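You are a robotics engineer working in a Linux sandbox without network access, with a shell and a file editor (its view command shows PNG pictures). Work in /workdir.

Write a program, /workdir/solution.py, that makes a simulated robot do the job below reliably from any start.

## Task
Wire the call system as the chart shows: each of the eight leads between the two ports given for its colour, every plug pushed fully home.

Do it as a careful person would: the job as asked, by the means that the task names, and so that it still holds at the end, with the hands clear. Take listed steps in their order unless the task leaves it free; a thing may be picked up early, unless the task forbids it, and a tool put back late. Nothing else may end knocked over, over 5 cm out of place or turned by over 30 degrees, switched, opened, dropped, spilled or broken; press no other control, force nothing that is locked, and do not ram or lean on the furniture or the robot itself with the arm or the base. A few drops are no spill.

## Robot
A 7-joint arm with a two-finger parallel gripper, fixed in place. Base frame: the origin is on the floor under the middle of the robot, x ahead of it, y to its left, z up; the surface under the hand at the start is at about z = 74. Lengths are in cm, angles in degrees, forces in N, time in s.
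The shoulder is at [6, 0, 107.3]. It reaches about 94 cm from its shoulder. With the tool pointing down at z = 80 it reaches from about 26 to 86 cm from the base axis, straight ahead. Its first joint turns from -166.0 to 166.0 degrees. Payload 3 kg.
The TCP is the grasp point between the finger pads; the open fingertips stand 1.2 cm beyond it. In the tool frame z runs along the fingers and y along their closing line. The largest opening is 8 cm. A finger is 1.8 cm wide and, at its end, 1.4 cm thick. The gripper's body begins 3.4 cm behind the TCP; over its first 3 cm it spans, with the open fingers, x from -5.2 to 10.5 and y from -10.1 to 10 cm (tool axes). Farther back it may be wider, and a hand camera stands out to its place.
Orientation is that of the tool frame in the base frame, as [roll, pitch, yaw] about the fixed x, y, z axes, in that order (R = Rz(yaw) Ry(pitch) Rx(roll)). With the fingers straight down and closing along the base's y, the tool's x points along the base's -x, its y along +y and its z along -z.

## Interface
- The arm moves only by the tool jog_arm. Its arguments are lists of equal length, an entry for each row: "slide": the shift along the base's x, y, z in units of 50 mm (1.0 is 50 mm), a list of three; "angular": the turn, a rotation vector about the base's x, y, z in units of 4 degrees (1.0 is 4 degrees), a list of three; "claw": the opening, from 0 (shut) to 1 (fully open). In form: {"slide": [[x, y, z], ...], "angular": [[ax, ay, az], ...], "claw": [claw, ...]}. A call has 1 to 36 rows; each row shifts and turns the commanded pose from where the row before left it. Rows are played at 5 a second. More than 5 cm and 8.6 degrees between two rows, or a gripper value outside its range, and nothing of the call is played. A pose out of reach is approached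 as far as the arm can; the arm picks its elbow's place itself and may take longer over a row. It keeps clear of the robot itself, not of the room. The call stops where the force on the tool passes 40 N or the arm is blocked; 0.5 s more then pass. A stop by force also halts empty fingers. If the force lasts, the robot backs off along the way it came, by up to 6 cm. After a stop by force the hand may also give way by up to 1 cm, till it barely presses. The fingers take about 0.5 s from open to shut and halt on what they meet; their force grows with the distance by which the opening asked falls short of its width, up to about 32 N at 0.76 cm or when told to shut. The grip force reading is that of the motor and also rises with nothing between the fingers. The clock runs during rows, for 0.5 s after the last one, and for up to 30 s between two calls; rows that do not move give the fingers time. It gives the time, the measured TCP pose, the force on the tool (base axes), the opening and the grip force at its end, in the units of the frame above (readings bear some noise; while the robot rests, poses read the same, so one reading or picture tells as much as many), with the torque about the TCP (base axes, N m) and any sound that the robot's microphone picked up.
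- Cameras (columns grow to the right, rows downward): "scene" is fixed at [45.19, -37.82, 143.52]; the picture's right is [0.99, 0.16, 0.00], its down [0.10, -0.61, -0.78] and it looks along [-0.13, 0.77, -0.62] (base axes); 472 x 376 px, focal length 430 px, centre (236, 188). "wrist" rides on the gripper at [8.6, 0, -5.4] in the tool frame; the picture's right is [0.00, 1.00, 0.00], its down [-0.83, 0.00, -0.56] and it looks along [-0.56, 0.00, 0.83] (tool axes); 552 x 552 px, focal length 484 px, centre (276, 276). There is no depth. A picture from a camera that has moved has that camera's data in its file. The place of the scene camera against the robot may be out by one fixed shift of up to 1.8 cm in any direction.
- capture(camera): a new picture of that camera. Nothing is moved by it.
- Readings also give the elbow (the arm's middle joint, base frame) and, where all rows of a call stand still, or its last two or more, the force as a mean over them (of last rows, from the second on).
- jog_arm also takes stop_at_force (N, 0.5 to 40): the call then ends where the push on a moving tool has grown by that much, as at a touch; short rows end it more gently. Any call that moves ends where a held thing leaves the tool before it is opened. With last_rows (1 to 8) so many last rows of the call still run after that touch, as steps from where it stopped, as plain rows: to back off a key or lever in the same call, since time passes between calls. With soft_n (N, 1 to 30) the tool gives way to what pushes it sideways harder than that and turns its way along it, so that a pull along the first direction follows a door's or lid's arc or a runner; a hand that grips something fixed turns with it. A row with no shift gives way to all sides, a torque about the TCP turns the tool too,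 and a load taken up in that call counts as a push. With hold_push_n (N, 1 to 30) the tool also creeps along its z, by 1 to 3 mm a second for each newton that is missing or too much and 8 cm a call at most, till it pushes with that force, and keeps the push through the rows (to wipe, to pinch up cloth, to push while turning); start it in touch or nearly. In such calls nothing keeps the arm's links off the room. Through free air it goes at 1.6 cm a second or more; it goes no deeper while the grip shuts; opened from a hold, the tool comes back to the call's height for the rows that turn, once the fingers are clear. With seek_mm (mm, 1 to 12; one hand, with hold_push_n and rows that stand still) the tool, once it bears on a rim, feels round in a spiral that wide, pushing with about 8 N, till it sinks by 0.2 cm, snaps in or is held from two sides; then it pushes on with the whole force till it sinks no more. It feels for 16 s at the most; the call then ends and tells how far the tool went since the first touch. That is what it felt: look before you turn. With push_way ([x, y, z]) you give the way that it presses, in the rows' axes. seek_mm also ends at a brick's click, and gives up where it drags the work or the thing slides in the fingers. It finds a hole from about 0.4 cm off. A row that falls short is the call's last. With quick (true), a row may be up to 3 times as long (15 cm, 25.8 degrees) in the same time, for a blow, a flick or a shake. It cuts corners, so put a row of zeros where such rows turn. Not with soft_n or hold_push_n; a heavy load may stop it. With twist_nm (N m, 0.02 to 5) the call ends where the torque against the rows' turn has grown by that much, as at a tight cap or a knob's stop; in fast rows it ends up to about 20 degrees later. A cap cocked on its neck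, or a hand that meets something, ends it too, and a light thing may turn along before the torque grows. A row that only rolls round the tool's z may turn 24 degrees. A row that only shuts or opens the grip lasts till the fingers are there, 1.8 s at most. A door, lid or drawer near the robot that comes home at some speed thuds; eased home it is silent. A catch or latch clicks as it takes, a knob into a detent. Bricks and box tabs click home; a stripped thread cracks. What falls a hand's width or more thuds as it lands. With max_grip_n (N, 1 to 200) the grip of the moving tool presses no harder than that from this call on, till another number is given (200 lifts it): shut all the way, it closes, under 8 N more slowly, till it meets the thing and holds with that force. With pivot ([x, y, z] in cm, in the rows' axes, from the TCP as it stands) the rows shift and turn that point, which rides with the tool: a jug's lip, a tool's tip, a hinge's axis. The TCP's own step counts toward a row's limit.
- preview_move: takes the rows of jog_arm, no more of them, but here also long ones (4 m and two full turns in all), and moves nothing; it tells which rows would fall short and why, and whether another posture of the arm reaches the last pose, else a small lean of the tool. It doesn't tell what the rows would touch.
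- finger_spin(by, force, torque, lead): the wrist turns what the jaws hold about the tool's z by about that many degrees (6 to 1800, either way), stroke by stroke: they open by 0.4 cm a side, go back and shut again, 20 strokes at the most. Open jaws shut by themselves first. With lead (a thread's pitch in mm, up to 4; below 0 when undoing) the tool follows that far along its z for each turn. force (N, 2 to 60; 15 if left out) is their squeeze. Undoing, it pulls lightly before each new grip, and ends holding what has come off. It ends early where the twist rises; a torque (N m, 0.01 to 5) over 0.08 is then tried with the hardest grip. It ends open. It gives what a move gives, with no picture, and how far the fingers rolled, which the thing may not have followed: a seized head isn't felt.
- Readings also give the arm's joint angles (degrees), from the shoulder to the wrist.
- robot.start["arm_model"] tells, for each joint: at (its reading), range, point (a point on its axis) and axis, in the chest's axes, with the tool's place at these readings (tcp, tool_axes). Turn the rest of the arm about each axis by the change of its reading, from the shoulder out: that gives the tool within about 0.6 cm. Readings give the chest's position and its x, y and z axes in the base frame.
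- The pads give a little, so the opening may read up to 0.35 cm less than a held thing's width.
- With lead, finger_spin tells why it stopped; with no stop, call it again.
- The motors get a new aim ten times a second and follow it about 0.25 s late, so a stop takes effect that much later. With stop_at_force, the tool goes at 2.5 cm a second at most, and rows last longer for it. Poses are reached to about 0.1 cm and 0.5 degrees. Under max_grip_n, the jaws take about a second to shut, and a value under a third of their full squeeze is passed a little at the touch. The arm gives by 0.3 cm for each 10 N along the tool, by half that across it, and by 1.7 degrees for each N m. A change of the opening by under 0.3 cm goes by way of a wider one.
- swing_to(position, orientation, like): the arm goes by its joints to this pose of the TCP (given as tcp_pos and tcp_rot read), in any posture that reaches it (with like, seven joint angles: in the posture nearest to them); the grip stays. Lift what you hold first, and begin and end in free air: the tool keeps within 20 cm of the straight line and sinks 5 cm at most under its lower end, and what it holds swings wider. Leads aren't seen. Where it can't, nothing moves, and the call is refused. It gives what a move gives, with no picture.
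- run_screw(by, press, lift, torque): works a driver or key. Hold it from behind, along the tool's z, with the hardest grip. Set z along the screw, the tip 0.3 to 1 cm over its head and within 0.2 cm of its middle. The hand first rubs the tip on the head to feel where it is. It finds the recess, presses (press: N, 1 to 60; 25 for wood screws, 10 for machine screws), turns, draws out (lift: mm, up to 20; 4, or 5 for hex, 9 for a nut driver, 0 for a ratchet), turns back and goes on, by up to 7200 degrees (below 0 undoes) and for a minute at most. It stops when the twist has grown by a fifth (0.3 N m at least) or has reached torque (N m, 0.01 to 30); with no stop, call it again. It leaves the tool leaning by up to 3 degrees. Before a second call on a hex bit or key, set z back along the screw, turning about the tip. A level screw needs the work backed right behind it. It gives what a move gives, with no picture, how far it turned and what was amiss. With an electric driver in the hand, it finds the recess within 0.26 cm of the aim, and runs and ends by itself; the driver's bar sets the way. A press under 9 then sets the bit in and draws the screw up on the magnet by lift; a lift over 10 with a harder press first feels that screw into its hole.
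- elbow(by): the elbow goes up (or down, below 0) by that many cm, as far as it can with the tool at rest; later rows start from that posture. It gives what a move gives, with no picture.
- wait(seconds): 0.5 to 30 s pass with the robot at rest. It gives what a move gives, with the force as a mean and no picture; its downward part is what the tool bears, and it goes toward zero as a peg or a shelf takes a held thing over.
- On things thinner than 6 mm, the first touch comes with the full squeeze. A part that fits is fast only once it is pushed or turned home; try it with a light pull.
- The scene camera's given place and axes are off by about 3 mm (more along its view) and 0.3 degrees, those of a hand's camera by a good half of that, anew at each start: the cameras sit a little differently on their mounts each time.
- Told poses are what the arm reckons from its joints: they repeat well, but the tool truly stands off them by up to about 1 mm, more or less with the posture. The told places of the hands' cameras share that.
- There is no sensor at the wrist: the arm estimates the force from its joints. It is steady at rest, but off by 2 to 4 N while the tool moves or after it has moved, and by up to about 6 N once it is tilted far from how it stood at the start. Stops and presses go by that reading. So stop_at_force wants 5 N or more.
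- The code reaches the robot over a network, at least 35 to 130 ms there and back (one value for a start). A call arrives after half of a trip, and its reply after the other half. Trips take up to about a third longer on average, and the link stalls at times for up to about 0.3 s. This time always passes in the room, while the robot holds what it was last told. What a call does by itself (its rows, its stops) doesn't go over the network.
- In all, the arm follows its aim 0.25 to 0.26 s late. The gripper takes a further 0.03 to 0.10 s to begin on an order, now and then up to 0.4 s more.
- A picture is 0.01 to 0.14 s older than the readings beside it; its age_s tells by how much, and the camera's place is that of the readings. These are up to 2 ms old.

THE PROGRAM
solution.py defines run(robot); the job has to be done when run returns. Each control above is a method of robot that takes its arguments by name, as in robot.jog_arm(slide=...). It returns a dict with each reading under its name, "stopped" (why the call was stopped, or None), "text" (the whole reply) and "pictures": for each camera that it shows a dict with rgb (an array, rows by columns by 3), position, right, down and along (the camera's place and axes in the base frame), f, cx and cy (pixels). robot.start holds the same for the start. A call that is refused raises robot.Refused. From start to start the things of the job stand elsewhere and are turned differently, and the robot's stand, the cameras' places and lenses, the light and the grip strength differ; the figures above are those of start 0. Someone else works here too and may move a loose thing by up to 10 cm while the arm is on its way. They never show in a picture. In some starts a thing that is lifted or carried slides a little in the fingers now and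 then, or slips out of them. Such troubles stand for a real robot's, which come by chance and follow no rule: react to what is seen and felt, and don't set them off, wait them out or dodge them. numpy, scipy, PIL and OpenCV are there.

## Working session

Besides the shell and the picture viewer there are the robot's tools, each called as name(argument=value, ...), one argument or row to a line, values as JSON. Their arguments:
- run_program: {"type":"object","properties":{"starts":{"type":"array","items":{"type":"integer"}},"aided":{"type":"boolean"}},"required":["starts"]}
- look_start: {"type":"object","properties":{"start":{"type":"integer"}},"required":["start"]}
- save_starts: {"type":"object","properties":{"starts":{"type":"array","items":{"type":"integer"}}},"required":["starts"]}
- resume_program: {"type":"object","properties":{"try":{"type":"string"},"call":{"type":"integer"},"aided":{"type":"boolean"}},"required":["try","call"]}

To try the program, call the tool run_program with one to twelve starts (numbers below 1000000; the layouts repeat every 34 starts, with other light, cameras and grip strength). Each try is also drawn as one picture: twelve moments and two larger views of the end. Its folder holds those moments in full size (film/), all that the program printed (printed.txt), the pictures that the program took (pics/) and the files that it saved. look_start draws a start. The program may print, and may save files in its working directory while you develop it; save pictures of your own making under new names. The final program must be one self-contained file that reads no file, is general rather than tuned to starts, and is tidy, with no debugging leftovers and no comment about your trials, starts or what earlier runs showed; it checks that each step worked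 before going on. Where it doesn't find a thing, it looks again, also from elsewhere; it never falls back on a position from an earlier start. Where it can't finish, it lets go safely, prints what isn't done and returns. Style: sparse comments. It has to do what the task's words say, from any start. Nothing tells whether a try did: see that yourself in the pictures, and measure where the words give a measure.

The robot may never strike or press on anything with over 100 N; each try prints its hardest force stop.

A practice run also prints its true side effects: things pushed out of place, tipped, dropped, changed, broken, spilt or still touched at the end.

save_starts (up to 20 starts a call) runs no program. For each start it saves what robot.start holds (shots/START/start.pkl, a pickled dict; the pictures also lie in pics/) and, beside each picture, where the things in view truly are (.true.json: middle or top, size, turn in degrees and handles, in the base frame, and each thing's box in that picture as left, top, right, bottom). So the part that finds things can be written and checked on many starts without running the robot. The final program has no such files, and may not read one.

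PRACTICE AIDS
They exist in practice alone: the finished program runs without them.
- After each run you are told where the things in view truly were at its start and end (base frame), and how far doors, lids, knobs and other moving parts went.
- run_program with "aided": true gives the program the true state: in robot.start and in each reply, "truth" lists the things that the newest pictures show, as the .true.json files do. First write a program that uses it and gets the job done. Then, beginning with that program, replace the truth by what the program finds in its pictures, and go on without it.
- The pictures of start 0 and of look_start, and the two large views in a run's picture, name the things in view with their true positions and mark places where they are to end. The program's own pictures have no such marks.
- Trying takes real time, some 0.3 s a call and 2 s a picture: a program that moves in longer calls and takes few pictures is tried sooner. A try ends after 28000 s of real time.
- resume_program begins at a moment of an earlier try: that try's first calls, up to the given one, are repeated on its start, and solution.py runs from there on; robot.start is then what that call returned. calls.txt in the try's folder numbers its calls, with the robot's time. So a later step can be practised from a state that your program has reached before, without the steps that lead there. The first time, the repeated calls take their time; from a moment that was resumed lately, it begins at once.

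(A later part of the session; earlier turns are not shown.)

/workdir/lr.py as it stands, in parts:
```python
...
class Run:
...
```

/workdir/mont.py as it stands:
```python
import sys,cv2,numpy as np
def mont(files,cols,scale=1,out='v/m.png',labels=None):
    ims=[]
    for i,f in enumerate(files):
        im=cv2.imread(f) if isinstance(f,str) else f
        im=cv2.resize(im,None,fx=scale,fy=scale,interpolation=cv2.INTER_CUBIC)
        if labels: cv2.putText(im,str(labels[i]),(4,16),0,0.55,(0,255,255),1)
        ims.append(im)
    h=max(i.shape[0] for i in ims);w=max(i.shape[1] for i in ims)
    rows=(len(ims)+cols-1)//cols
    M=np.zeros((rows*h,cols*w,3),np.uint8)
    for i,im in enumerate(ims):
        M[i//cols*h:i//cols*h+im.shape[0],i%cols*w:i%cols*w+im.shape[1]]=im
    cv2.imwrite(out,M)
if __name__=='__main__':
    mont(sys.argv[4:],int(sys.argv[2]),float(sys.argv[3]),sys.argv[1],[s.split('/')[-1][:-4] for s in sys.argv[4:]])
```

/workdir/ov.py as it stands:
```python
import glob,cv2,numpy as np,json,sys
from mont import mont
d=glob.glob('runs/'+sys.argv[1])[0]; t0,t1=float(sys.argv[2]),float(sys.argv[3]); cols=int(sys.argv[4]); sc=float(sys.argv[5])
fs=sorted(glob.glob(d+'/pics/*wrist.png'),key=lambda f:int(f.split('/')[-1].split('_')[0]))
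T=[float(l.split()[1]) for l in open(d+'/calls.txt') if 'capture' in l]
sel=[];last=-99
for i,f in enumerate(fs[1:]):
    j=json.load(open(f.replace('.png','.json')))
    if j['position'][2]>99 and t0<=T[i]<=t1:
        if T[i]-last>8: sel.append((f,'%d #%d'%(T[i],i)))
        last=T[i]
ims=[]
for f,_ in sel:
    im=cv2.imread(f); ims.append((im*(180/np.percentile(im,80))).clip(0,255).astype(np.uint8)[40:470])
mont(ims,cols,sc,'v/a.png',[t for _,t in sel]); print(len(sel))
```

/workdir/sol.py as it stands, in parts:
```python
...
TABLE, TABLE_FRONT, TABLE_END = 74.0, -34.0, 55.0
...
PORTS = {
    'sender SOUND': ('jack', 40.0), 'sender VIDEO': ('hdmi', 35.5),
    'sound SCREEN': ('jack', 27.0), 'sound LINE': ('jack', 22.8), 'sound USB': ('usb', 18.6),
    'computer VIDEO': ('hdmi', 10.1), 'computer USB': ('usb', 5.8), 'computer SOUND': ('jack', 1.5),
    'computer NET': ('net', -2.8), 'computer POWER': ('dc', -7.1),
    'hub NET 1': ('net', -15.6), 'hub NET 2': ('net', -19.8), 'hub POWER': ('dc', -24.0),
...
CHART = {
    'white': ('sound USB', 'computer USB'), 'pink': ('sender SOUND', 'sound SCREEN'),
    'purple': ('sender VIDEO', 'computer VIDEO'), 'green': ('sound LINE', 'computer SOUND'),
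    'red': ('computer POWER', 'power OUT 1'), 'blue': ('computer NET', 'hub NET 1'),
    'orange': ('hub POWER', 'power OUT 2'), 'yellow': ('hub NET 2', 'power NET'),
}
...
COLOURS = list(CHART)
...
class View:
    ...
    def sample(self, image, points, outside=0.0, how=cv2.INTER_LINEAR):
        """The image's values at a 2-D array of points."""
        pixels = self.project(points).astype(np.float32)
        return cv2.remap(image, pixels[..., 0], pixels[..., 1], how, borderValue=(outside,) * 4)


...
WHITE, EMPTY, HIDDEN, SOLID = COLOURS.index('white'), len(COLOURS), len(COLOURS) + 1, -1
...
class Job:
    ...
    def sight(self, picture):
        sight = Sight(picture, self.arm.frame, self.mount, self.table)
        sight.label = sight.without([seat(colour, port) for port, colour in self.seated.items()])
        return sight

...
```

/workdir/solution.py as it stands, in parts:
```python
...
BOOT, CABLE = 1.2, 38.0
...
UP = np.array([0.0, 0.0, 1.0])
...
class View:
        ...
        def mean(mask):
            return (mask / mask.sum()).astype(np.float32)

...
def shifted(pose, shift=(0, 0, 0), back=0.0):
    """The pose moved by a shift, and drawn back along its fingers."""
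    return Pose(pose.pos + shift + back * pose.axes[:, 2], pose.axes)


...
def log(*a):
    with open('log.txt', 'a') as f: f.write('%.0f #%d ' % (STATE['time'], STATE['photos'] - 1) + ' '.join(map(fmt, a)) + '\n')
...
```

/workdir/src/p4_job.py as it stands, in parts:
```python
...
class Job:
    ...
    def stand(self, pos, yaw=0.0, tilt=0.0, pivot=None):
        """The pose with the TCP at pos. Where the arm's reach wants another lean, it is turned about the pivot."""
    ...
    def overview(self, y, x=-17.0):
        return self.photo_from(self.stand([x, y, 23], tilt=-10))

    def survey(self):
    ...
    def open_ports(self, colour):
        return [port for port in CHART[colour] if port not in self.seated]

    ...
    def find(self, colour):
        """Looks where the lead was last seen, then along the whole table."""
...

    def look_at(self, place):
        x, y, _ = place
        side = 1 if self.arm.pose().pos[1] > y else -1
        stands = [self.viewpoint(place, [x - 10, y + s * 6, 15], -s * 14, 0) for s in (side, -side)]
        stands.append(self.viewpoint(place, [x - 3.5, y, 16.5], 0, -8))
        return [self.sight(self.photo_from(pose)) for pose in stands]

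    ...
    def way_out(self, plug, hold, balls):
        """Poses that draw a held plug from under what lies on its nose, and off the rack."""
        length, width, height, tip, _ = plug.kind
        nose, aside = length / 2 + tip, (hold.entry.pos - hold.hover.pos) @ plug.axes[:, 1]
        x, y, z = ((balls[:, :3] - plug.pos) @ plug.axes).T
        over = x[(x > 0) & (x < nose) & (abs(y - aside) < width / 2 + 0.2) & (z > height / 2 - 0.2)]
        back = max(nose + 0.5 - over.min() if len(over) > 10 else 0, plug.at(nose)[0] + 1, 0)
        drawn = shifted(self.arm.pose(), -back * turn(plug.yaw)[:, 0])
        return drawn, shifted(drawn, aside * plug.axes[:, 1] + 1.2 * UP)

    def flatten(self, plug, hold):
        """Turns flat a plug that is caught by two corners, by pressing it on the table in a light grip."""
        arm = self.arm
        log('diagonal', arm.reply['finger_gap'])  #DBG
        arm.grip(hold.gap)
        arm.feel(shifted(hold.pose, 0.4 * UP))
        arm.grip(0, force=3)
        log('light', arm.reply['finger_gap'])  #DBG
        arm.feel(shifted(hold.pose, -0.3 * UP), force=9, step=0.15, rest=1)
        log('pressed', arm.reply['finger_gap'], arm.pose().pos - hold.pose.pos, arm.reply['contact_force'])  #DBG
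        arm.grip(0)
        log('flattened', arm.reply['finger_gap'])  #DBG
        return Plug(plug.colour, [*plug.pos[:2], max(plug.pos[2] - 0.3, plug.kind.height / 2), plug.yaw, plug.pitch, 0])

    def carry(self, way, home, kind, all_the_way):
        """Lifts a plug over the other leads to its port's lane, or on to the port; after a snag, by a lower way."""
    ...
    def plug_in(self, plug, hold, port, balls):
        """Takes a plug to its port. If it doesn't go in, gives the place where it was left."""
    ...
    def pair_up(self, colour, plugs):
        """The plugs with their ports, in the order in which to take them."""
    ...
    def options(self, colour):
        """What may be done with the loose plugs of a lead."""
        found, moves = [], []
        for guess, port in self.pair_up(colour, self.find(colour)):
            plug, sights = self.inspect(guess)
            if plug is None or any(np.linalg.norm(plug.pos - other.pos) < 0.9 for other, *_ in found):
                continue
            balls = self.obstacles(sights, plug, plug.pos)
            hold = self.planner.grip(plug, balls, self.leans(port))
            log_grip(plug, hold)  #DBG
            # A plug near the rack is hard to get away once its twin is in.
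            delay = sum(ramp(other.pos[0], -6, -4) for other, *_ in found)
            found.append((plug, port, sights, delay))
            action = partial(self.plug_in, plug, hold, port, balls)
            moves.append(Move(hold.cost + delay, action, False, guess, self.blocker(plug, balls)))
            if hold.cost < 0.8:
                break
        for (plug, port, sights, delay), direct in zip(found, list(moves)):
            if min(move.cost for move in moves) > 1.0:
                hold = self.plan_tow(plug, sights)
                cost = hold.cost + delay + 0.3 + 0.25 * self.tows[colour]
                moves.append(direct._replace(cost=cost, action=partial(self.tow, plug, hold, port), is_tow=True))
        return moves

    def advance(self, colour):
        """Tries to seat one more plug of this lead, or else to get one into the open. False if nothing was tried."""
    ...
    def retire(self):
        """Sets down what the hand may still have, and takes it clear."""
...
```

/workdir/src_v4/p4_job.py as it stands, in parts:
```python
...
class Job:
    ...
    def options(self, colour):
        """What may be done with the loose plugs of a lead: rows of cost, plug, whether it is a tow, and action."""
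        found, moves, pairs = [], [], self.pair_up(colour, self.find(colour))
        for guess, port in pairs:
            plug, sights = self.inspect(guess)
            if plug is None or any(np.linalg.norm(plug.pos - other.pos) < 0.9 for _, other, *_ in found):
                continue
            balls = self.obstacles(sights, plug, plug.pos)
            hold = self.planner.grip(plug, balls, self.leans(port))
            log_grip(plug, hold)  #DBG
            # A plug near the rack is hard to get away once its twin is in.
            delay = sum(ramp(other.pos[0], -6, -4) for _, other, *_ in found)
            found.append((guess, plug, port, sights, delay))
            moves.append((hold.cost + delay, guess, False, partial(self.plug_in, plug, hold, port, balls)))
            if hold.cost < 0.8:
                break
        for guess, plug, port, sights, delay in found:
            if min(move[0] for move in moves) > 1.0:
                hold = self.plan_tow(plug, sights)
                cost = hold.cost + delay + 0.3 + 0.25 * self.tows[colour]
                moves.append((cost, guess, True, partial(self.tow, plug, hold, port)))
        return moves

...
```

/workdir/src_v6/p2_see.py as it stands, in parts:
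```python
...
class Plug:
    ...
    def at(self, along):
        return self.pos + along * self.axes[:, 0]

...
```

View /workdir/v/a.png

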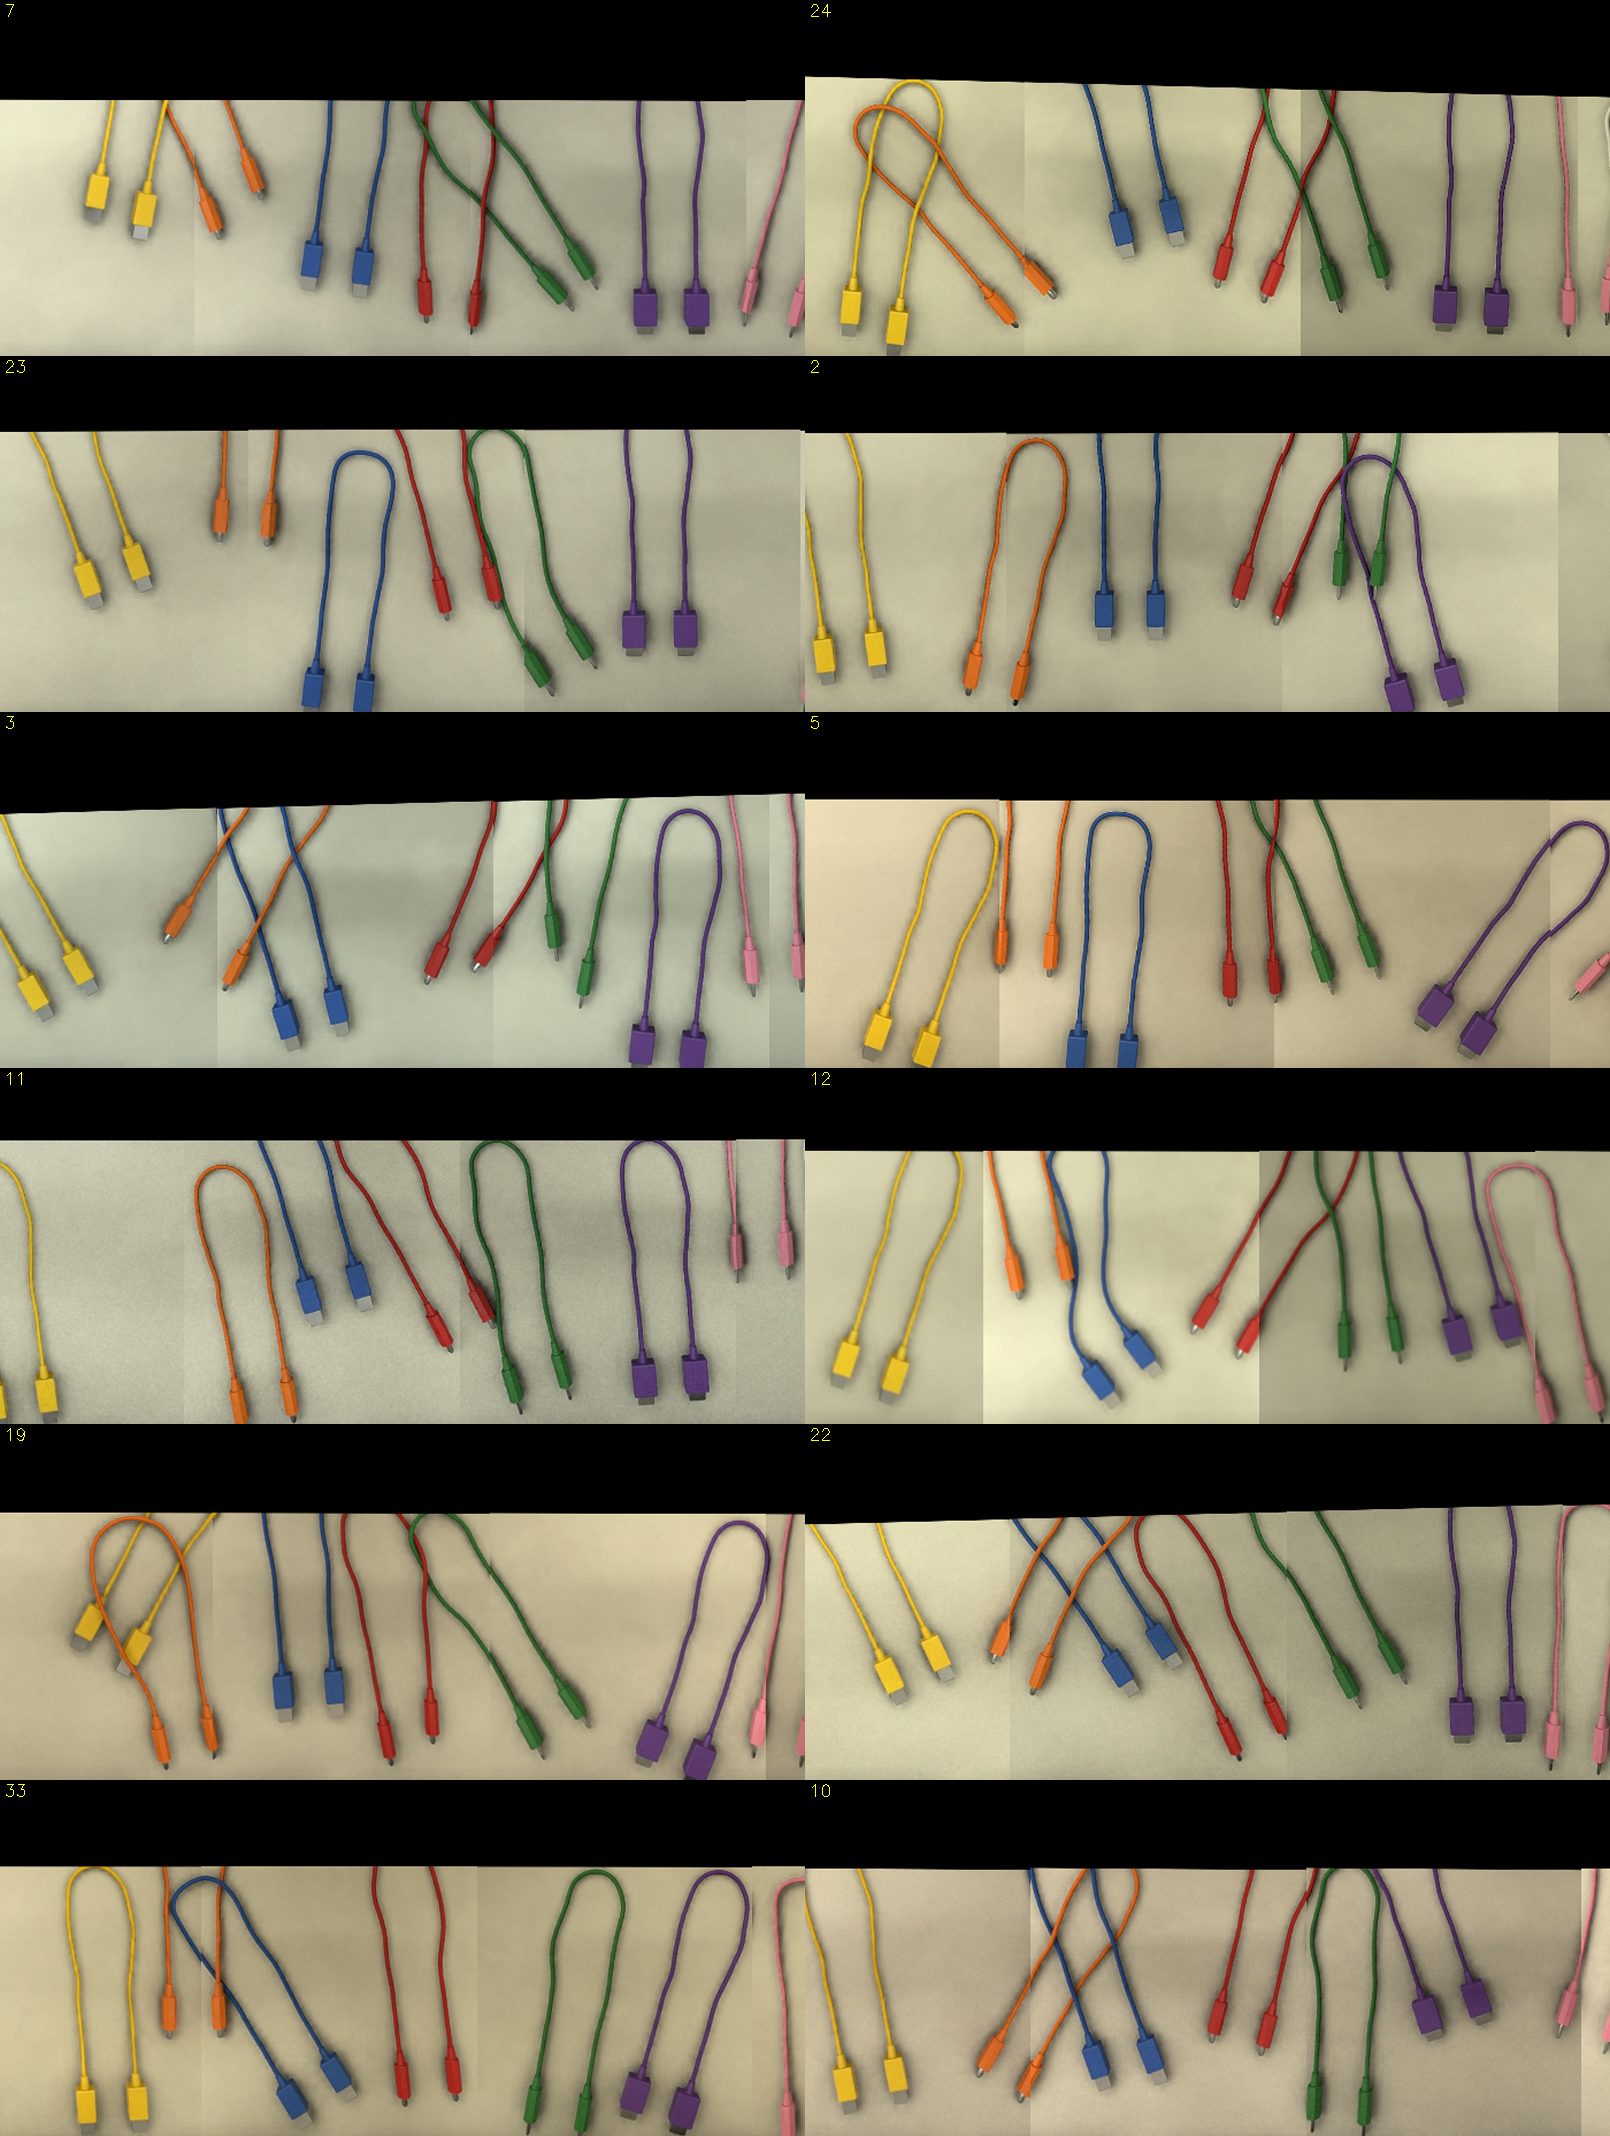

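```bash
cd /workdir && cat mkexp.py; cat exp_lift.py; grep -n "def lift_out" -A12 src/p4_job.py; grep -n "def plug_in" -A40 src/p4_job.py | grep -n DBG; python3 sl.py '040_start67' | cut -c1-200 | head -48
```

```text
# python3 mkexp.py RUN TIME [exp.py] : builds solution.py = dev build + restore() + experiment; prints the call to resume at
import sys,re,pickle,subprocess,numpy as np
run,t=sys.argv[1],float(sys.argv[2]); exp=sys.argv[3] if len(sys.argv)>3 else 'exp.py'
subprocess.run(['python3','build.py','dev','sol.py'])
from sol import CHART
ev=pickle.load(open('runs/%s/events.pkl'%run,'rb')); o,yaw,m,tb=[e for e in ev if e[0]=='rig'][-1][2]
seated={}; own={p:c for c in CHART for p in CHART[c]}
for l in open('runs/%s/log.txt'%run):
    w=l.split()
    if not w[0].isdigit(): continue
    if 'calibrated' in l: off=list(map(float,re.findall(r'\[([^\]]+)\]',l)[-1].split()))
    if float(w[0])<=t:
        if ' SEATED ' in l: p=' '.join(w[3:-1]); seated[p]=own[p]
        if ' UNSEATED ' in l: seated.pop(' '.join(w[3:]),None)
        if ' PULL OUT ' in l: seated.pop(' '.join(w[4:]),None)
call=[l.split() for l in open('runs/%s/calls.txt'%run) if float(l.split()[1])<=t][-1]
txt=open('sol.py').read()+f'''
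def restore(robot):
    job = Job(robot); arm = job.arm
    arm.frame, job.mount, job.table = Frame({o[0]}, {o[1]}, {yaw}, {o[2]}), np.array({m.tolist()}), np.array({tb.tolist()})
    arm.offsets = [np.array({off})]; job.seated.update({seated!r}); job.last_seen = {{c: [] for c in COLOURS}}
    event('rig', arm.frame.origin, arm.frame.yaw, job.mount, job.table)
    log('calibrated', arm.offset())
    for i, p in enumerate(job.seated): log('SEATED', p, i + 1)
    return job
def _run(robot): experiment(restore(robot))
'''+open(exp).read()
open('solution.py','w').write(txt); print(call,len(seated))
def experiment(job):
    arm = job.arm; colour, port = 'green', 'computer SOUND'
    job.last_seen[colour] = [Plug(colour, [-3, 0, 0, 0, 0, 0])]
    job.wide = [job.sight(job.overview(y)) for y in (-5, 15)]
    plug, kind = seat(colour, port), kind_of(colour)
    del job.seated[port]
    hold = job.planner.grip(plug, job.obstacles(job.look_at(plug.pos), plug, plug.pos), job.leans(port))
    log_grip(plug, hold)
    job.take(hold, kind.width - 0.17, kind.width + 0.1)
    arm.feel(shifted(arm.pose(), [-kind.tip - 1.5, 0, 0]), force=35, step=0.3)
    arm.feel(shifted(arm.pose(), [-4, 0, 2]), force=8)
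    for z in (15, 25, 32, 38, 44):
        ok = arm.feel(Pose(np.array([-9 - z / 8, 3, z]), arm.pose().axes), force=7)
        log('up', ok, arm.pose().pos, arm.reply['contact_force']); job.robot.capture(camera='scene'); arm.photo()
    arm.feel(Pose(np.array([-16, 16, 44]), arm.pose().axes), force=7); job.robot.capture(camera='scene')
    for z, y in ((30, 14), (20, 10), (10, 6), (2.2, 2)):
        ok = arm.feel(Pose(np.array([-16, y, z]), arm.pose().axes), force=7)
        log('down', ok, arm.pose().pos, arm.reply['contact_force']); job.robot.capture(camera='scene'); arm.photo()
    job.let_go(2.2)
    job.overview(5, -22); job.robot.capture(camera='scene')
311:    def lift_out(self, colour, port, lean):
312-        """Lifts a whole lead out from among the others by the held plug, and lowers it on top of them in a loop."""
313-        middle = np.mean([PORTS[name][1] for name in CHART[colour]])
314-        side = np.sign(middle - PORTS[port][1])
315-        way = [(-12, 0, 30), (-14, 7, CABLE + 13), (-14, 7, CABLE + 1), (-23, 4, 27), (-24, -2, 14)]
316-        self.arm.feel(*(self.stand([x, middle + side * y, z], 0, lean) for x, y, z in way), force=9)
317-        log('LIFTED', self.arm.pose().pos)  #DBG
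318-        self.lifted.add(colour)
319-        self.last_seen[colour] = []
320-
321-    def take_seated(self, port, off=np.zeros(3)):
322-        """Grips a plug that is in its port, with its rear end so far off its place. Gives the hold, or None."""
323-        colour = self.seated.pop(port)
13:433-        arm.photo()  #DBG
14:434-        log_held(self, plug.colour, held)  #DBG
16:436-            log('LOST')  #DBG
23:443-                log('SEATED', port, len(self.seated))  #DBG
26:446-            arm.photo()  #DBG
== runs/040_start67/log.txt ['3348', '#585']
   14 #3  order (yellow orange red blue green purple white pink)
  ok: yellow yellow orange
   206 #29 orange 1 #32(-13.6 -22.1 0.6 y26 p1 r-2) g2.20 #35p1.19@-16 -24 b3.1 #38p0.68@-22 -30 b12.1 TAKE0.35 spot -12 -28
   258 #40 orange 1 #43(-14.3 -24.8 0.6 y39 p0 r0) g1.73 #46p0.33@-17 -27 b4.1 TAKE0.59 spot -19 -17 !F(-19 -24 2)
   309 #48 orange 1 #51(-15.4 -23.0 0.7 y34 p-7 r2) g1.93 #54p0.44@-19 -26 b4.6 PULL OUT power OUT 2 g0.00 TAKE1.10 !POP(-4 -36 4) LIFTED [-23.82 -31.69 13.90] spot -20 -35
  ok: orange orange red red blue blue green green purple purple white white
   1008 #121 pink 1 #124(-8.2 27.7 0.7 y26 p0 r20) g14.99 #127(-8.2 27.7 0.6 y27 p3 r16) #130p3.02@-16 22 b9.6 #133p1.61@-16 21 b10.6
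   1044 #134 pink 1 #137(-8.2 27.7 0.6 y27 p1 r19) g14.16 #140(-8.2 27.7 0.6 y27 p2 r17) #143p1.94@-16 22 b10.1 #146p1.74@-16 22 b10.1
   1082 #147 pink 1 #150(-8.2 27.7 0.7 y27 p1 r18) g15.07 #153(-9.5 28.9 0.7 y45 p3 r-3) g9.12 #156p1.93@-16 22 b10.1 #159p1.44@-17 21 b11.1 #162p2.45@-16 22 b10.1 #165p1.77@-18 18 b13.6 TAKE0.38 spot
   1171 #167 pink 1 #170(-11.8 29.4 0.6 y5 p2 r-11) g12.87 #173(-12.5 30.8 0.6 y13 p2 r6) g2.49 #176p0.88@-21 28 b9.6 #179p0.52@-22 28 b9.6 TAKE0.38 spot -16 40 !F(-23 33 2)
   1241 #183 pink 3 #186(-13.1 31.6 0.6 y7 p2 r-12) g39.62 #189(-13.8 32.9 0.6 y16 p3 r7) g3.45 #192p0.35@-21 31 b7.6 #195p0.32@-21 31 b7.1 TAKE0.60 spot -21 36 !F(-25 34 2)
   1307 #197 pink 1 #200(-16.4 33.2 0.6 y4 p2 r-9) g13.01 #203(-17.0 34.6 0.6 y15 p2 r8) g4.02 #206p0.32@-24 33 b7.1 #209p0.27@-23 33 b6.1 TAKE0.41 spot -20 45 !F(-24 35 2)
   1370 #211 pink 1 #214(-17.2 32.6 0.6 y0 p2 r-9) g11.97 #217(-17.8 34.1 0.6 y14 p2 r7) g3.28 #220p0.25@-23 33 b6.1 #223p0.26@-24 33 b6.1 TAKE0.48 spot -20 28
   1435 #225 pink 1 #228(-20.7 29.4 0.6 y15 p2 r8) g2.83 #231(-20.0 28.1 0.6 y1 p2 r-9) g11.87 #234p0.18@-26 28 b5.1 #237p0.22@-26 28 b5.6 TAKE0.46 spot -21 18
   1532 #246 pink 8 not seen close not seen close
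   1584 #260 pink 8 not seen close not seen close
   1612 #269 pink 3 #272(-21.3 19.5 0.6 y16 p-1 r6) g9.16 #275(-20.7 18.0 0.7 y2 p3 r30) g50.25 #278p0.21@-27 18 b5.6 #281p0.25@-26 18 b5.6 PULL OUT sound USB g0.00 TAKE1.54 !POP(-4 19 4) spot -21 26
   1703 #288 pink 1 #291(-22.0 18.8 0.6 y22 p-1 r3) g4.52 #294(-20.6 17.6 0.6 y12 p2 r5) g9.62 #297p0.66@-28 17 b6.6 TAKE0.68 spot -20 14
   1759 #299 pink 1 #302(-20.3 15.4 0.6 y373 p2 r17) g4.30 #305(-19.1 14.3 0.6 y6 p2 r4) g11.69 #308p0.64@-28 11 b10.1 #311p1.08@-28 13 b10.1 #314p0.40@-27 14 b7.6 TAKE0.60 spot -19 3
   1842 #318 pink 3 not seen close not seen close not seen close
   1871 #328 pink 1 #331(-20.7 6.2 0.7 y29 p3 r9) g10.53 #334(-19.5 5.3 0.6 y21 p2 r20) g12.67 #337p0.69@-28 1 b10.1 #340p0.77@-28 1 b10.1 TAKE0.38 spot -15 -5 SWING
   1949 #344 pink 3 #347(-17.6 -3.9 0.6 y3 p1 r-12) g6.40 #350(-18.0 -6.5 0.8 y-16 p7 r-0) g4.16 #353p0.62@-25 -5 b7.6 #356p1.02@-25 -5 b7.1 #359p0.69@-27 -7 b11.6 PULL OUT computer USB g0.00 TAKE1.54
   2085 #368 pink 3 #371(-18.4 14.6 0.7 y-81 p1 r-5) g2.73 #374(-19.7 11.1 0.6 y-75 p1 r4) g47.89 #377p0.36@-19 17 b2.6 TAKE0.58 spot -22 -7 !F(-21 9 2)
   2149 #379 pink 1 #382(-18.3 9.0 0.7 y-48 p2 r-2) g2.62 #385(-19.4 7.2 0.7 y-42 p2 r-4) g7.62 #388p0.22@-21 12 b4.6 TAKE0.36 spot -21 23
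  ok: pink
   2283 #400 pink 1 #403(-16.7 23.6 0.6 y-121 p0 r2) gnone #406p0.37@-15 27 b3.6 TAKE0.36 spot -12 36
  ok: pink
   2388 #415 white 3 #418(-12.7 31.4 0.7 y42 p-6 r5) g2.74 #421(-20.2 13.1 0.7 y-68 p-6 r15) g0.08 !F(-20 14 3) TAKE-1
   2429 #423 white 1 #426(-12.0 31.6 0.6 y38 p-11 r4) g3.54 #429(-19.5 14.0 0.8 y-74 p-2 r80) g0.54 TAKE1.10 spot -16 8
   2488 #432 white 1 #435(-12.0 31.5 0.6 y40 p-8 r5) g3.03 #438(-16.6 9.4 0.8 y-56 p-6 r7) g0.01 TAKE1.09 spot -9 18
   2546 #441 white 1 #444(-12.4 16.8 0.8 y-44 p-6 r2) g0.69 TAKE1.08 spot -15 37
  ok: white
   2675 #455 white 1 #458(-11.7 31.6 0.7 y48 p-13 r4) g1.71 #461p0.23@-14 28 b5.1 TAKE0.35 spot -20 18
   2726 #463 white 1 #466(-22.6 24.3 1.2 y89 p7 r30) g0.09 TAKE1.08 spot -12 3
   2781 #469 white 1 #472(-12.1 3.7 1.6 y-19 p3 r86) g0.30 TAKE1.10 spot -21 -1
   2828 #475 white 1 #478(-14.4 7.6 0.8 y-41 p-4 r95) g1.86 #481p0.24@-16 9 b2.6 TAKE0.61 spot -22 5
   2876 #483 white 1 #486(-17.4 7.6 0.6 y-40 p-6 r23) g0.39 TAKE1.08 spot -12 -4
   2925 #489 white 1 #492(-11.2 4.2 0.8 y-24 p-6 r91) g1.63 #495p0.36@-14 5 b3.1 PULL OUT sound USB g0.00 TAKE1.54 !POP(-4 19 4) LIFTED [-23.97 14.02 13.69] spot -27 19
  ok: white
   3090 #509 white 1 #512(-22.5 9.4 0.9 y141 p-7 r27) g0.56 TAKE1.51 insT SEATED computer USB 16 !reach SWING !reach PRESS hub NET 2 g0.00 TAKE1.54 pressed [-1.82 -19.77 4.39] (-11.60 -13.50 5.70) Non
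```

```bash
cd /workdir && python3 ov.py 040_start67 780 3100 8 0.42; cp v/a.png v/b.png; python3 - <<'E'
import cv2
from mont import mont
ks=[33]
E
python3 sl.py '040_start75' | cut -c1-200 | head -30
```

```text
41
== runs/040_start75/log.txt ['1660', '#271']
   14 #3  order (yellow orange red blue purple green white pink)
  ok: yellow yellow orange
   214 #32 orange 1 #35(-5.0 -25.0 0.6 y20 p1 r2) g0.52 TAKE0.31
   244 #37 orange 1 #40(-2.6 -25.7 0.6 y-8 p2 r6) gnone #43p0.41@-8 -25 b5.1 TAKE0.35 spot -12 -31
  ok: orange red red
   441 #60 blue 1 #63(-11.1 -10.6 0.7 y-8 p3 r-2) g2.10 #66(-11.7 -14.9 0.6 y-8 p-0 r-4) g1.46 #69p0.32@-18 -9 b7.1 TAKE0.35 spot -18 -5
  ok: blue blue purple purple
   687 #94 green 1 #97(-6.3 0.5 1.5 y121 p-29 r-4) gnone #100(-8.2 3.9 0.7 y88 p0 r4) gnone #103p15.57@-6 -7 b9.6 #106p0.87@-7 -8 b11.1 #109p0.82@-8 -1 b5.1 TAKE0.34 spot -13 1 SWING
  ok: green
   828 #119 green 1 #122(-2.9 -0.9 2.2 y49 p-35 r-11) gnone #125p0.37@-7 -5 b7.1 TAKE0.42 spot -12 9 !F(-12 3 7)
   885 #130 green 4 not seen close
  ok: white white pink
   1055 #149 pink 1 #152(-2.6 20.6 0.6 y-12 p1 r-3) gnone #155p0.17@-7 22 b4.6 TAKE0.35 spot -9 27
   1101 #157 pink 1 #160(-2.8 23.0 0.6 y-12 p0 r-2) gnone #163p0.14@-7 24 b4.6 TAKE0.35 spot -19 20 !F(-16 23 2)
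  ok: pink
   1200 #172 green 3 not seen close PULL OUT sound LINE g0.00 TAKE1.08 !POP(-5 23 5) LIFTED [-24.13 14.16 13.96] spot -20 19
   1301 #183 green 2 #186(-11.4 -7.1 4.3 y-7 p33 r-4) gnone #189(-11.5 -7.1 4.3 y-7 p34 r-7) #192p0.18@-15 -7 b4.6 TAKE0.35 spot -22 -3 !F(-18 -6 3)
  ok: green
   1411 #205 green 2 #208(-12.4 -7.5 3.1 y-12 p24 r-9) gnone #211p0.12@-16 -7 b4.1 TAKE0.35 spot -21 3 !F(-17 -5 2)
   1453 #213 green 1 #216(-13.2 -7.7 2.1 y-26 p21 r-1) gnone #219p0.07@-16 -6 b3.6 TAKE0.35 spot -14 -3
  ok: green
```

View /workdir/v/b.png

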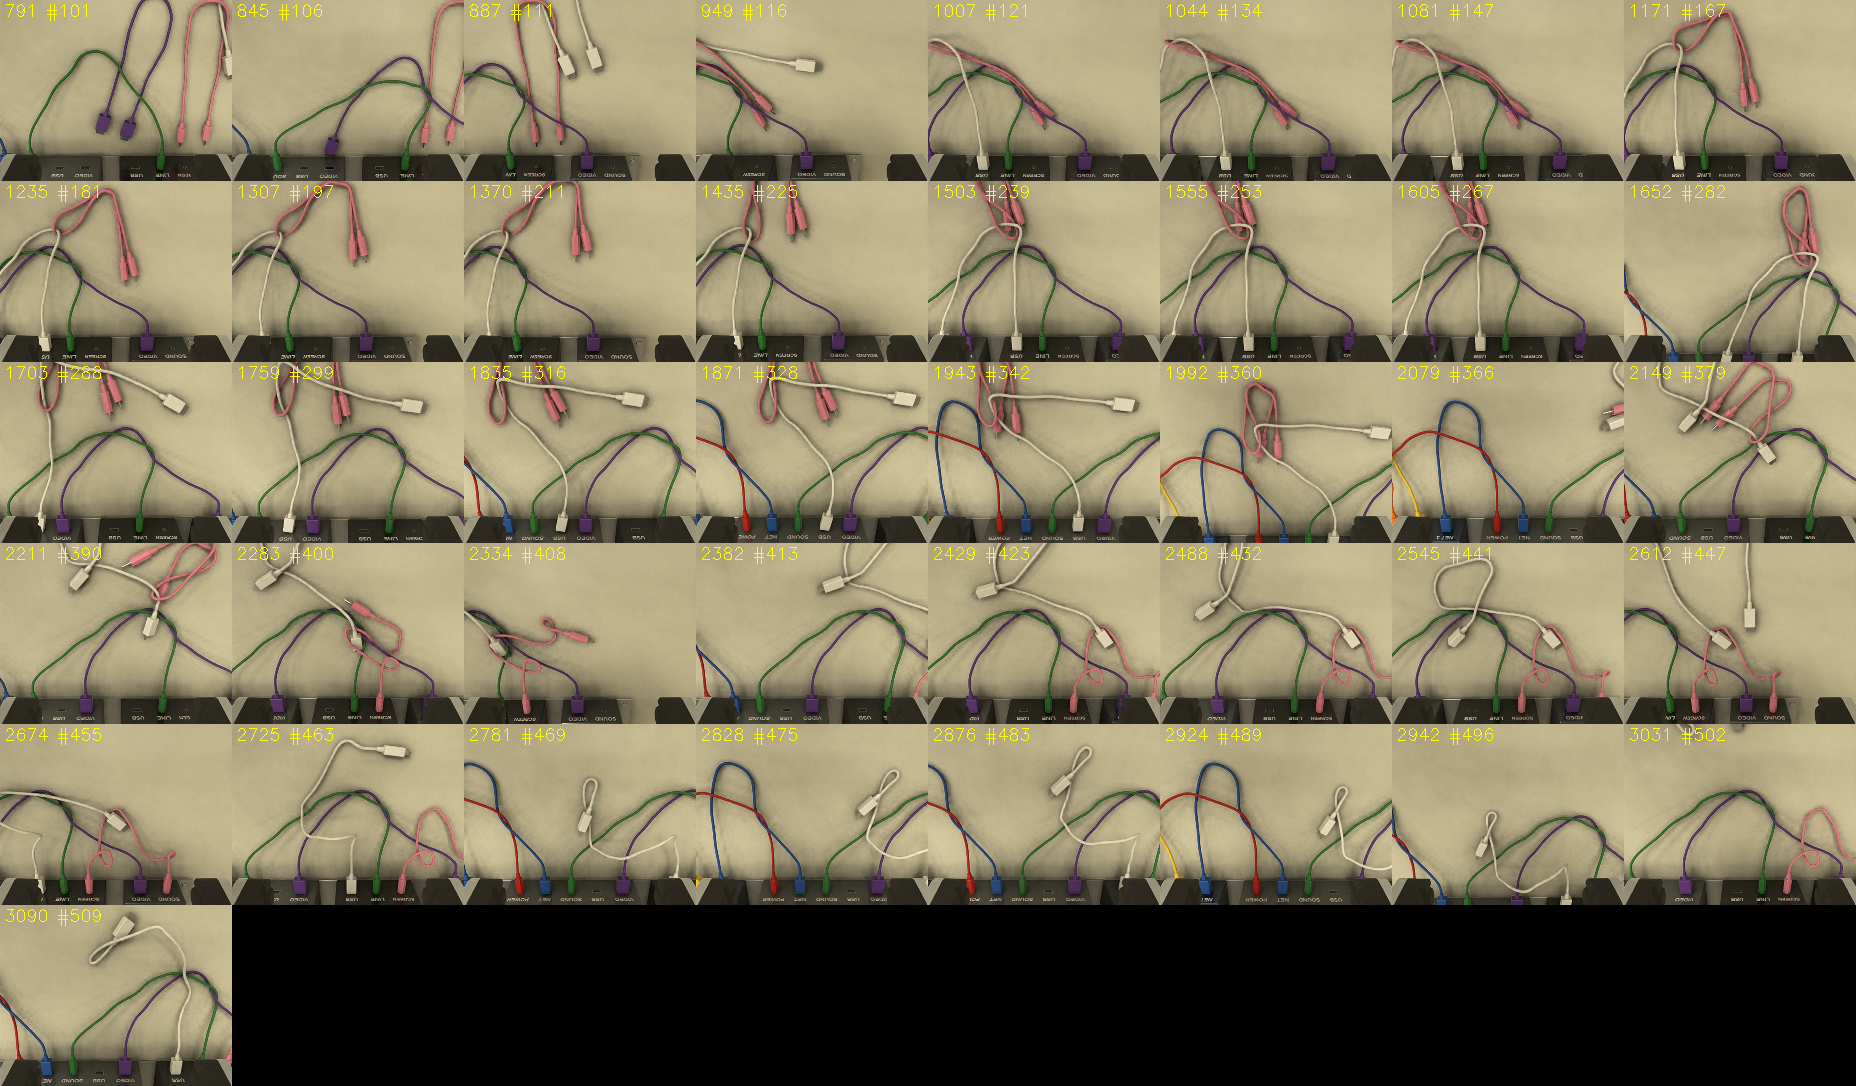

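```bash
cd /workdir && cp -r src src_v7 && sed -n '/def plug_in/,/def pair_up/p' src/p4_job.py && python3 - <<'E'
p='src/p2_see.py'; t=open(p).read()
t=t.rstrip('\n')+'''


def crossings(sights, colour, others):
    """Places (x, y) where a lead lies across one of these others."""
    floor = np.stack(np.meshgrid(np.arange(TABLE_FRONT, 0, 0.1), np.arange(-TABLE_END, TABLE_END, 0.1), [0.3]), -1)[:, :, 0]

    def near(label, colours):
        mask = np.isin(label, [COLOURS.index(c) for c in colours]).astype(np.uint8)
        _, parts, stats, _ = cv2.connectedComponentsWithStats(cv2.morphologyEx(mask, cv2.MORPH_OPEN, np.ones((3, 3))))
        cables = (parts > 0) & (stats[:, 2:4].max(1) > 22)[parts]
        return cv2.distanceTransform((~cables).astype(np.uint8), cv2.DIST_L2, 5) < 3.5

    labels = [s.sample(s.label, floor, HIDDEN, cv2.INTER_NEAREST) for s in sights]
    return floor[np.any([near(label, [colour]) & near(label, others) for label in labels], 0), :2]


'''
open(p,'w').write(t)
E
python3 build.py dev sol.py; cat > t28.py <<'E'
import glob,cv2,numpy as np,sol,itertools
from lr import Run
best={}
for d in sorted(glob.glob('runs/0[2-4]*_start*')):
    n=int(d.split('start')[1].split('_')[0]) if d.split('start')[1].isdigit() else None
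    if n is not None and glob.glob(d+'/events.pkl') and int(d[5:8]) in (28,30,33,37,38,40): best[n%34]=d
for k in sorted(best):
    r=Run(best[k]); ss=[r.sight(i) for i in range(4)]
    out=[]
    for a,b in itertools.combinations(sol.COLOURS,2):
        ya,yb=([sol.PORTS[p][1] for p in sol.CHART[c]] for c in (a,b))
        c=sol.crossings(ss,a,[b])
        if len(c): out.append(('%s-%s:%d'%(a,b,len(c))).upper() if min(ya)>max(yb) or min(yb)>max(ya) else '%s-%s:%d'%(a,b,len(c)))
    print(k,*out)
E
python3 t28.py
```

```text
    def plug_in(self, plug, hold, port, balls):
        """Takes a plug to its port. If it doesn't go in, gives the place where it was left."""
        arm, kind, lean = self.arm, plug.kind, hold.detail
        if not self.take(hold, kind.height - 0.17, kind.width + (0.3 if kind.outline[1] else 0.1)):
            return plug.pos
        if arm.reply['finger_gap'] > kind.width + 0.06:
            plug = self.flatten(plug, hold)
        # The fingers turn the plug into line and centre it. One that isn't flat is only laid down before its port.
        (pos, axes), thickness = arm.pose(), arm.reply['finger_gap']
        held, flat = (plug.pos - pos) @ axes * [1, 0, 1], -0.17 < thickness - kind.width < 0.1
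        home = Pose(seat(plug.colour, port).pos - turn(0, lean) @ held, turn(0, lean))
        carried = thickness > 0.8 and self.carry(self.way_out(plug, hold, balls), home, kind, flat)
        arm.photo()  #DBG
        log_held(self, plug.colour, held)  #DBG
        if arm.reply['finger_gap'] < (kind.width if flat else kind.height) - 0.25:
            log('LOST')  #DBG
            self.let_go(hold.gap)
            return arm.pose().pos
        if carried and flat:
            arm.move(shifted(home, [-kind.tip - 0.8, 0, 0]), shifted(home, [-kind.tip - 0.5, 0, 0]), step=1, rest=1)
            if self.push_home(home, kind):
                self.seated[port] = plug.colour
                log('SEATED', port, len(self.seated))  #DBG
                self.let_go(kind.width + 1.1)
                return None
            arm.photo()  #DBG
            clear = shifted(arm.pose(), [-kind.tip - 1.5, 0, 0])
            arm.move(clear, shifted(clear, [-2, 0, 3.5]), step=0.8)
        height = home.pos[2] - PORT_Z + kind.height / 2 + (0.3 if flat else 1.6)
        return self.lay_down(plug.colour, port, 0, lean, 0.5, height, kind.width + 1.1)

    def pair_up(self, colour, plugs):
0
1 pink-purple:461 PINK-GREEN:204 BLUE-ORANGE:95
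2 WHITE-PINK:181 purple-green:307 PURPLE-RED:53
3 GREEN-RED:132 BLUE-ORANGE:335
4 red-blue:104 orange-yellow:63
5 WHITE-PINK:77 GREEN-RED:114 orange-yellow:76
6 WHITE-PINK:165 red-blue:150
7 WHITE-PINK:167 GREEN-RED:232 orange-yellow:74
8 WHITE-PINK:314 GREEN-BLUE:88 red-blue:323
9 red-blue:80
10 WHITE-PINK:130 purple-green:86 GREEN-RED:15 BLUE-ORANGE:328
11 GREEN-RED:95
12 pink-purple:179 GREEN-RED:5 BLUE-ORANGE:289
13 pink-purple:357 BLUE-ORANGE:149
14 WHITE-PINK:176
15 BLUE-ORANGE:73
16 BLUE-ORANGE:58
17 purple-green:86 BLUE-ORANGE:152
18 orange-yellow:406
19 GREEN-RED:111 orange-yellow:616
20 GREEN-BLUE:235 red-blue:197
21 WHITE-PINK:242 purple-green:273 BLUE-ORANGE:12
22 red-orange:9 BLUE-ORANGE:202
23 WHITE-PINK:342 GREEN-RED:658
24 WHITE-PINK:78 GREEN-RED:295 orange-yellow:490
25 red-blue:245
26 WHITE-PINK:228
27 pink-purple:370 PINK-GREEN:54 orange-yellow:234
28 WHITE-PINK:25 purple-green:213 orange-yellow:255
29 WHITE-PINK:165 purple-green:292 red-blue:70
30 pink-purple:434 BLUE-ORANGE:92
31 WHITE-PINK:113 purple-green:217
32 pink-purple:115 BLUE-ORANGE:209
33 WHITE-PINK:293 BLUE-ORANGE:374
```

```bash
cd /workdir && python3 - <<'E'
p='src/p2_see.py'; t=open(p).read()
t=t.replace("cv2.DIST_L2, 5) < 3.5","cv2.DIST_L2, 5) < 4.5")
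open(p,'w').write(t)
p='src/p4_job.py'; t=open(p).read()
t=t.replace('''    def look_at(self, place):''','''    def hook(self, colour):
        """Where a loose lead may be hooked into another that belongs elsewhere on the rack, or None."""
        spans = {c: [PORTS[port][1] for port in CHART[c]] for c in COLOURS if len(self.open_ports(c)) == 2}
        if colour not in spans or not self.last_seen[colour]:
            return None
        others = [c for c, ys in spans.items() if min(ys) > max(spans[colour]) or max(ys) < min(spans[colour])]
        behind = np.mean([plug.at(-10)[1] for plug in self.last_seen[colour]])
        places = crossings(self.wide + [self.sight(self.overview(np.clip(behind, -44, 44), -27))], colour, others)
        log('crossings', len(places), places.mean(0) if len(places) else '')  #DBG
        return places.mean(0) if len(places) > 40 else None

    def look_at(self, place):''')
t=t.replace('''    def flatten(self, plug, hold):''','''    def way_clear(self, plug, hook, lean):
        """Poses that lift a lead till it hangs free of the one hooked into it, and lay it back on top."""
        x, y = np.clip(plug.at(plug.kind.length)[0], -18, -10), plug.pos[1]
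        way = [(*hook, 22), (*hook, CABLE + 13), (x, y, CABLE + 13), (x, y, CABLE + 3), (x - 9, y, 27), (x - 11, y, 14)]
        return [self.stand(point, 0, lean) for point in way]

    def flatten(self, plug, hold):''')
t=t.replace("def plug_in(self, plug, hold, port, balls):","def plug_in(self, plug, hold, port, balls, hook):")
t=t.replace('''        carried = thickness > 0.8 and self.carry(self.way_out(plug, hold, balls), home, kind, flat)
''','''        way = self.way_out(plug, hold, balls) + ([] if hook is None else self.way_clear(plug, hook, lean))
        if hook is not None: log('UNHOOK', hook)  #DBG
        carried = thickness > 0.8 and self.carry(way, home, kind, flat)
''')
t=t.replace("return drawn, shifted(drawn, aside * plug.axes[:, 1] + 1.2 * UP)","return [drawn, shifted(drawn, aside * plug.axes[:, 1] + 1.2 * UP)]")
t=t.replace('''        found, moves = [], []
        for guess, port in self.pair_up(colour, self.find(colour)):''','''        found, moves, pairs = [], [], self.pair_up(colour, self.find(colour))
        hook = self.hook(colour)
        for guess, port in pairs:''')
t=t.replace("partial(self.plug_in, plug, hold, port, balls)","partial(self.plug_in, plug, hold, port, balls, hook)")
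open(p,'w').write(t)
E
cat > exp_hook.py <<'E'

def _run(robot):
    job = Job(robot); job.survey(); arm = job.arm
    feel = arm.feel
    def feel2(*poses, **k):
        if len(poses) < 8: return feel(*poses, **k)
        for i, p in enumerate(poses):
            kk = dict(k); kk['rest'] = k.get('rest', 0) if i == len(poses) - 1 else 0
            if not feel(p, **kk): return False
            if 2 <= i <= 7: robot.capture(camera='scene')
        return True
    arm.feel = feel2
    for colour in ('orange', 'red', 'white'):
        job.find(colour)
        if job.hook(colour) is None: continue
        y = np.clip(np.mean([p.at(-10)[1] for p in job.last_seen[colour]]), -40, 40)
        job.overview(y, -22); log('BEFORE', colour)
        job.advance(colour)
        job.overview(y, -22); log('AFTER', colour)
    job.retire()
E
python3 build.py dev; cat exp_hook.py >> solution.py; python3 -c "import solution"
```

```text
(no output)
```

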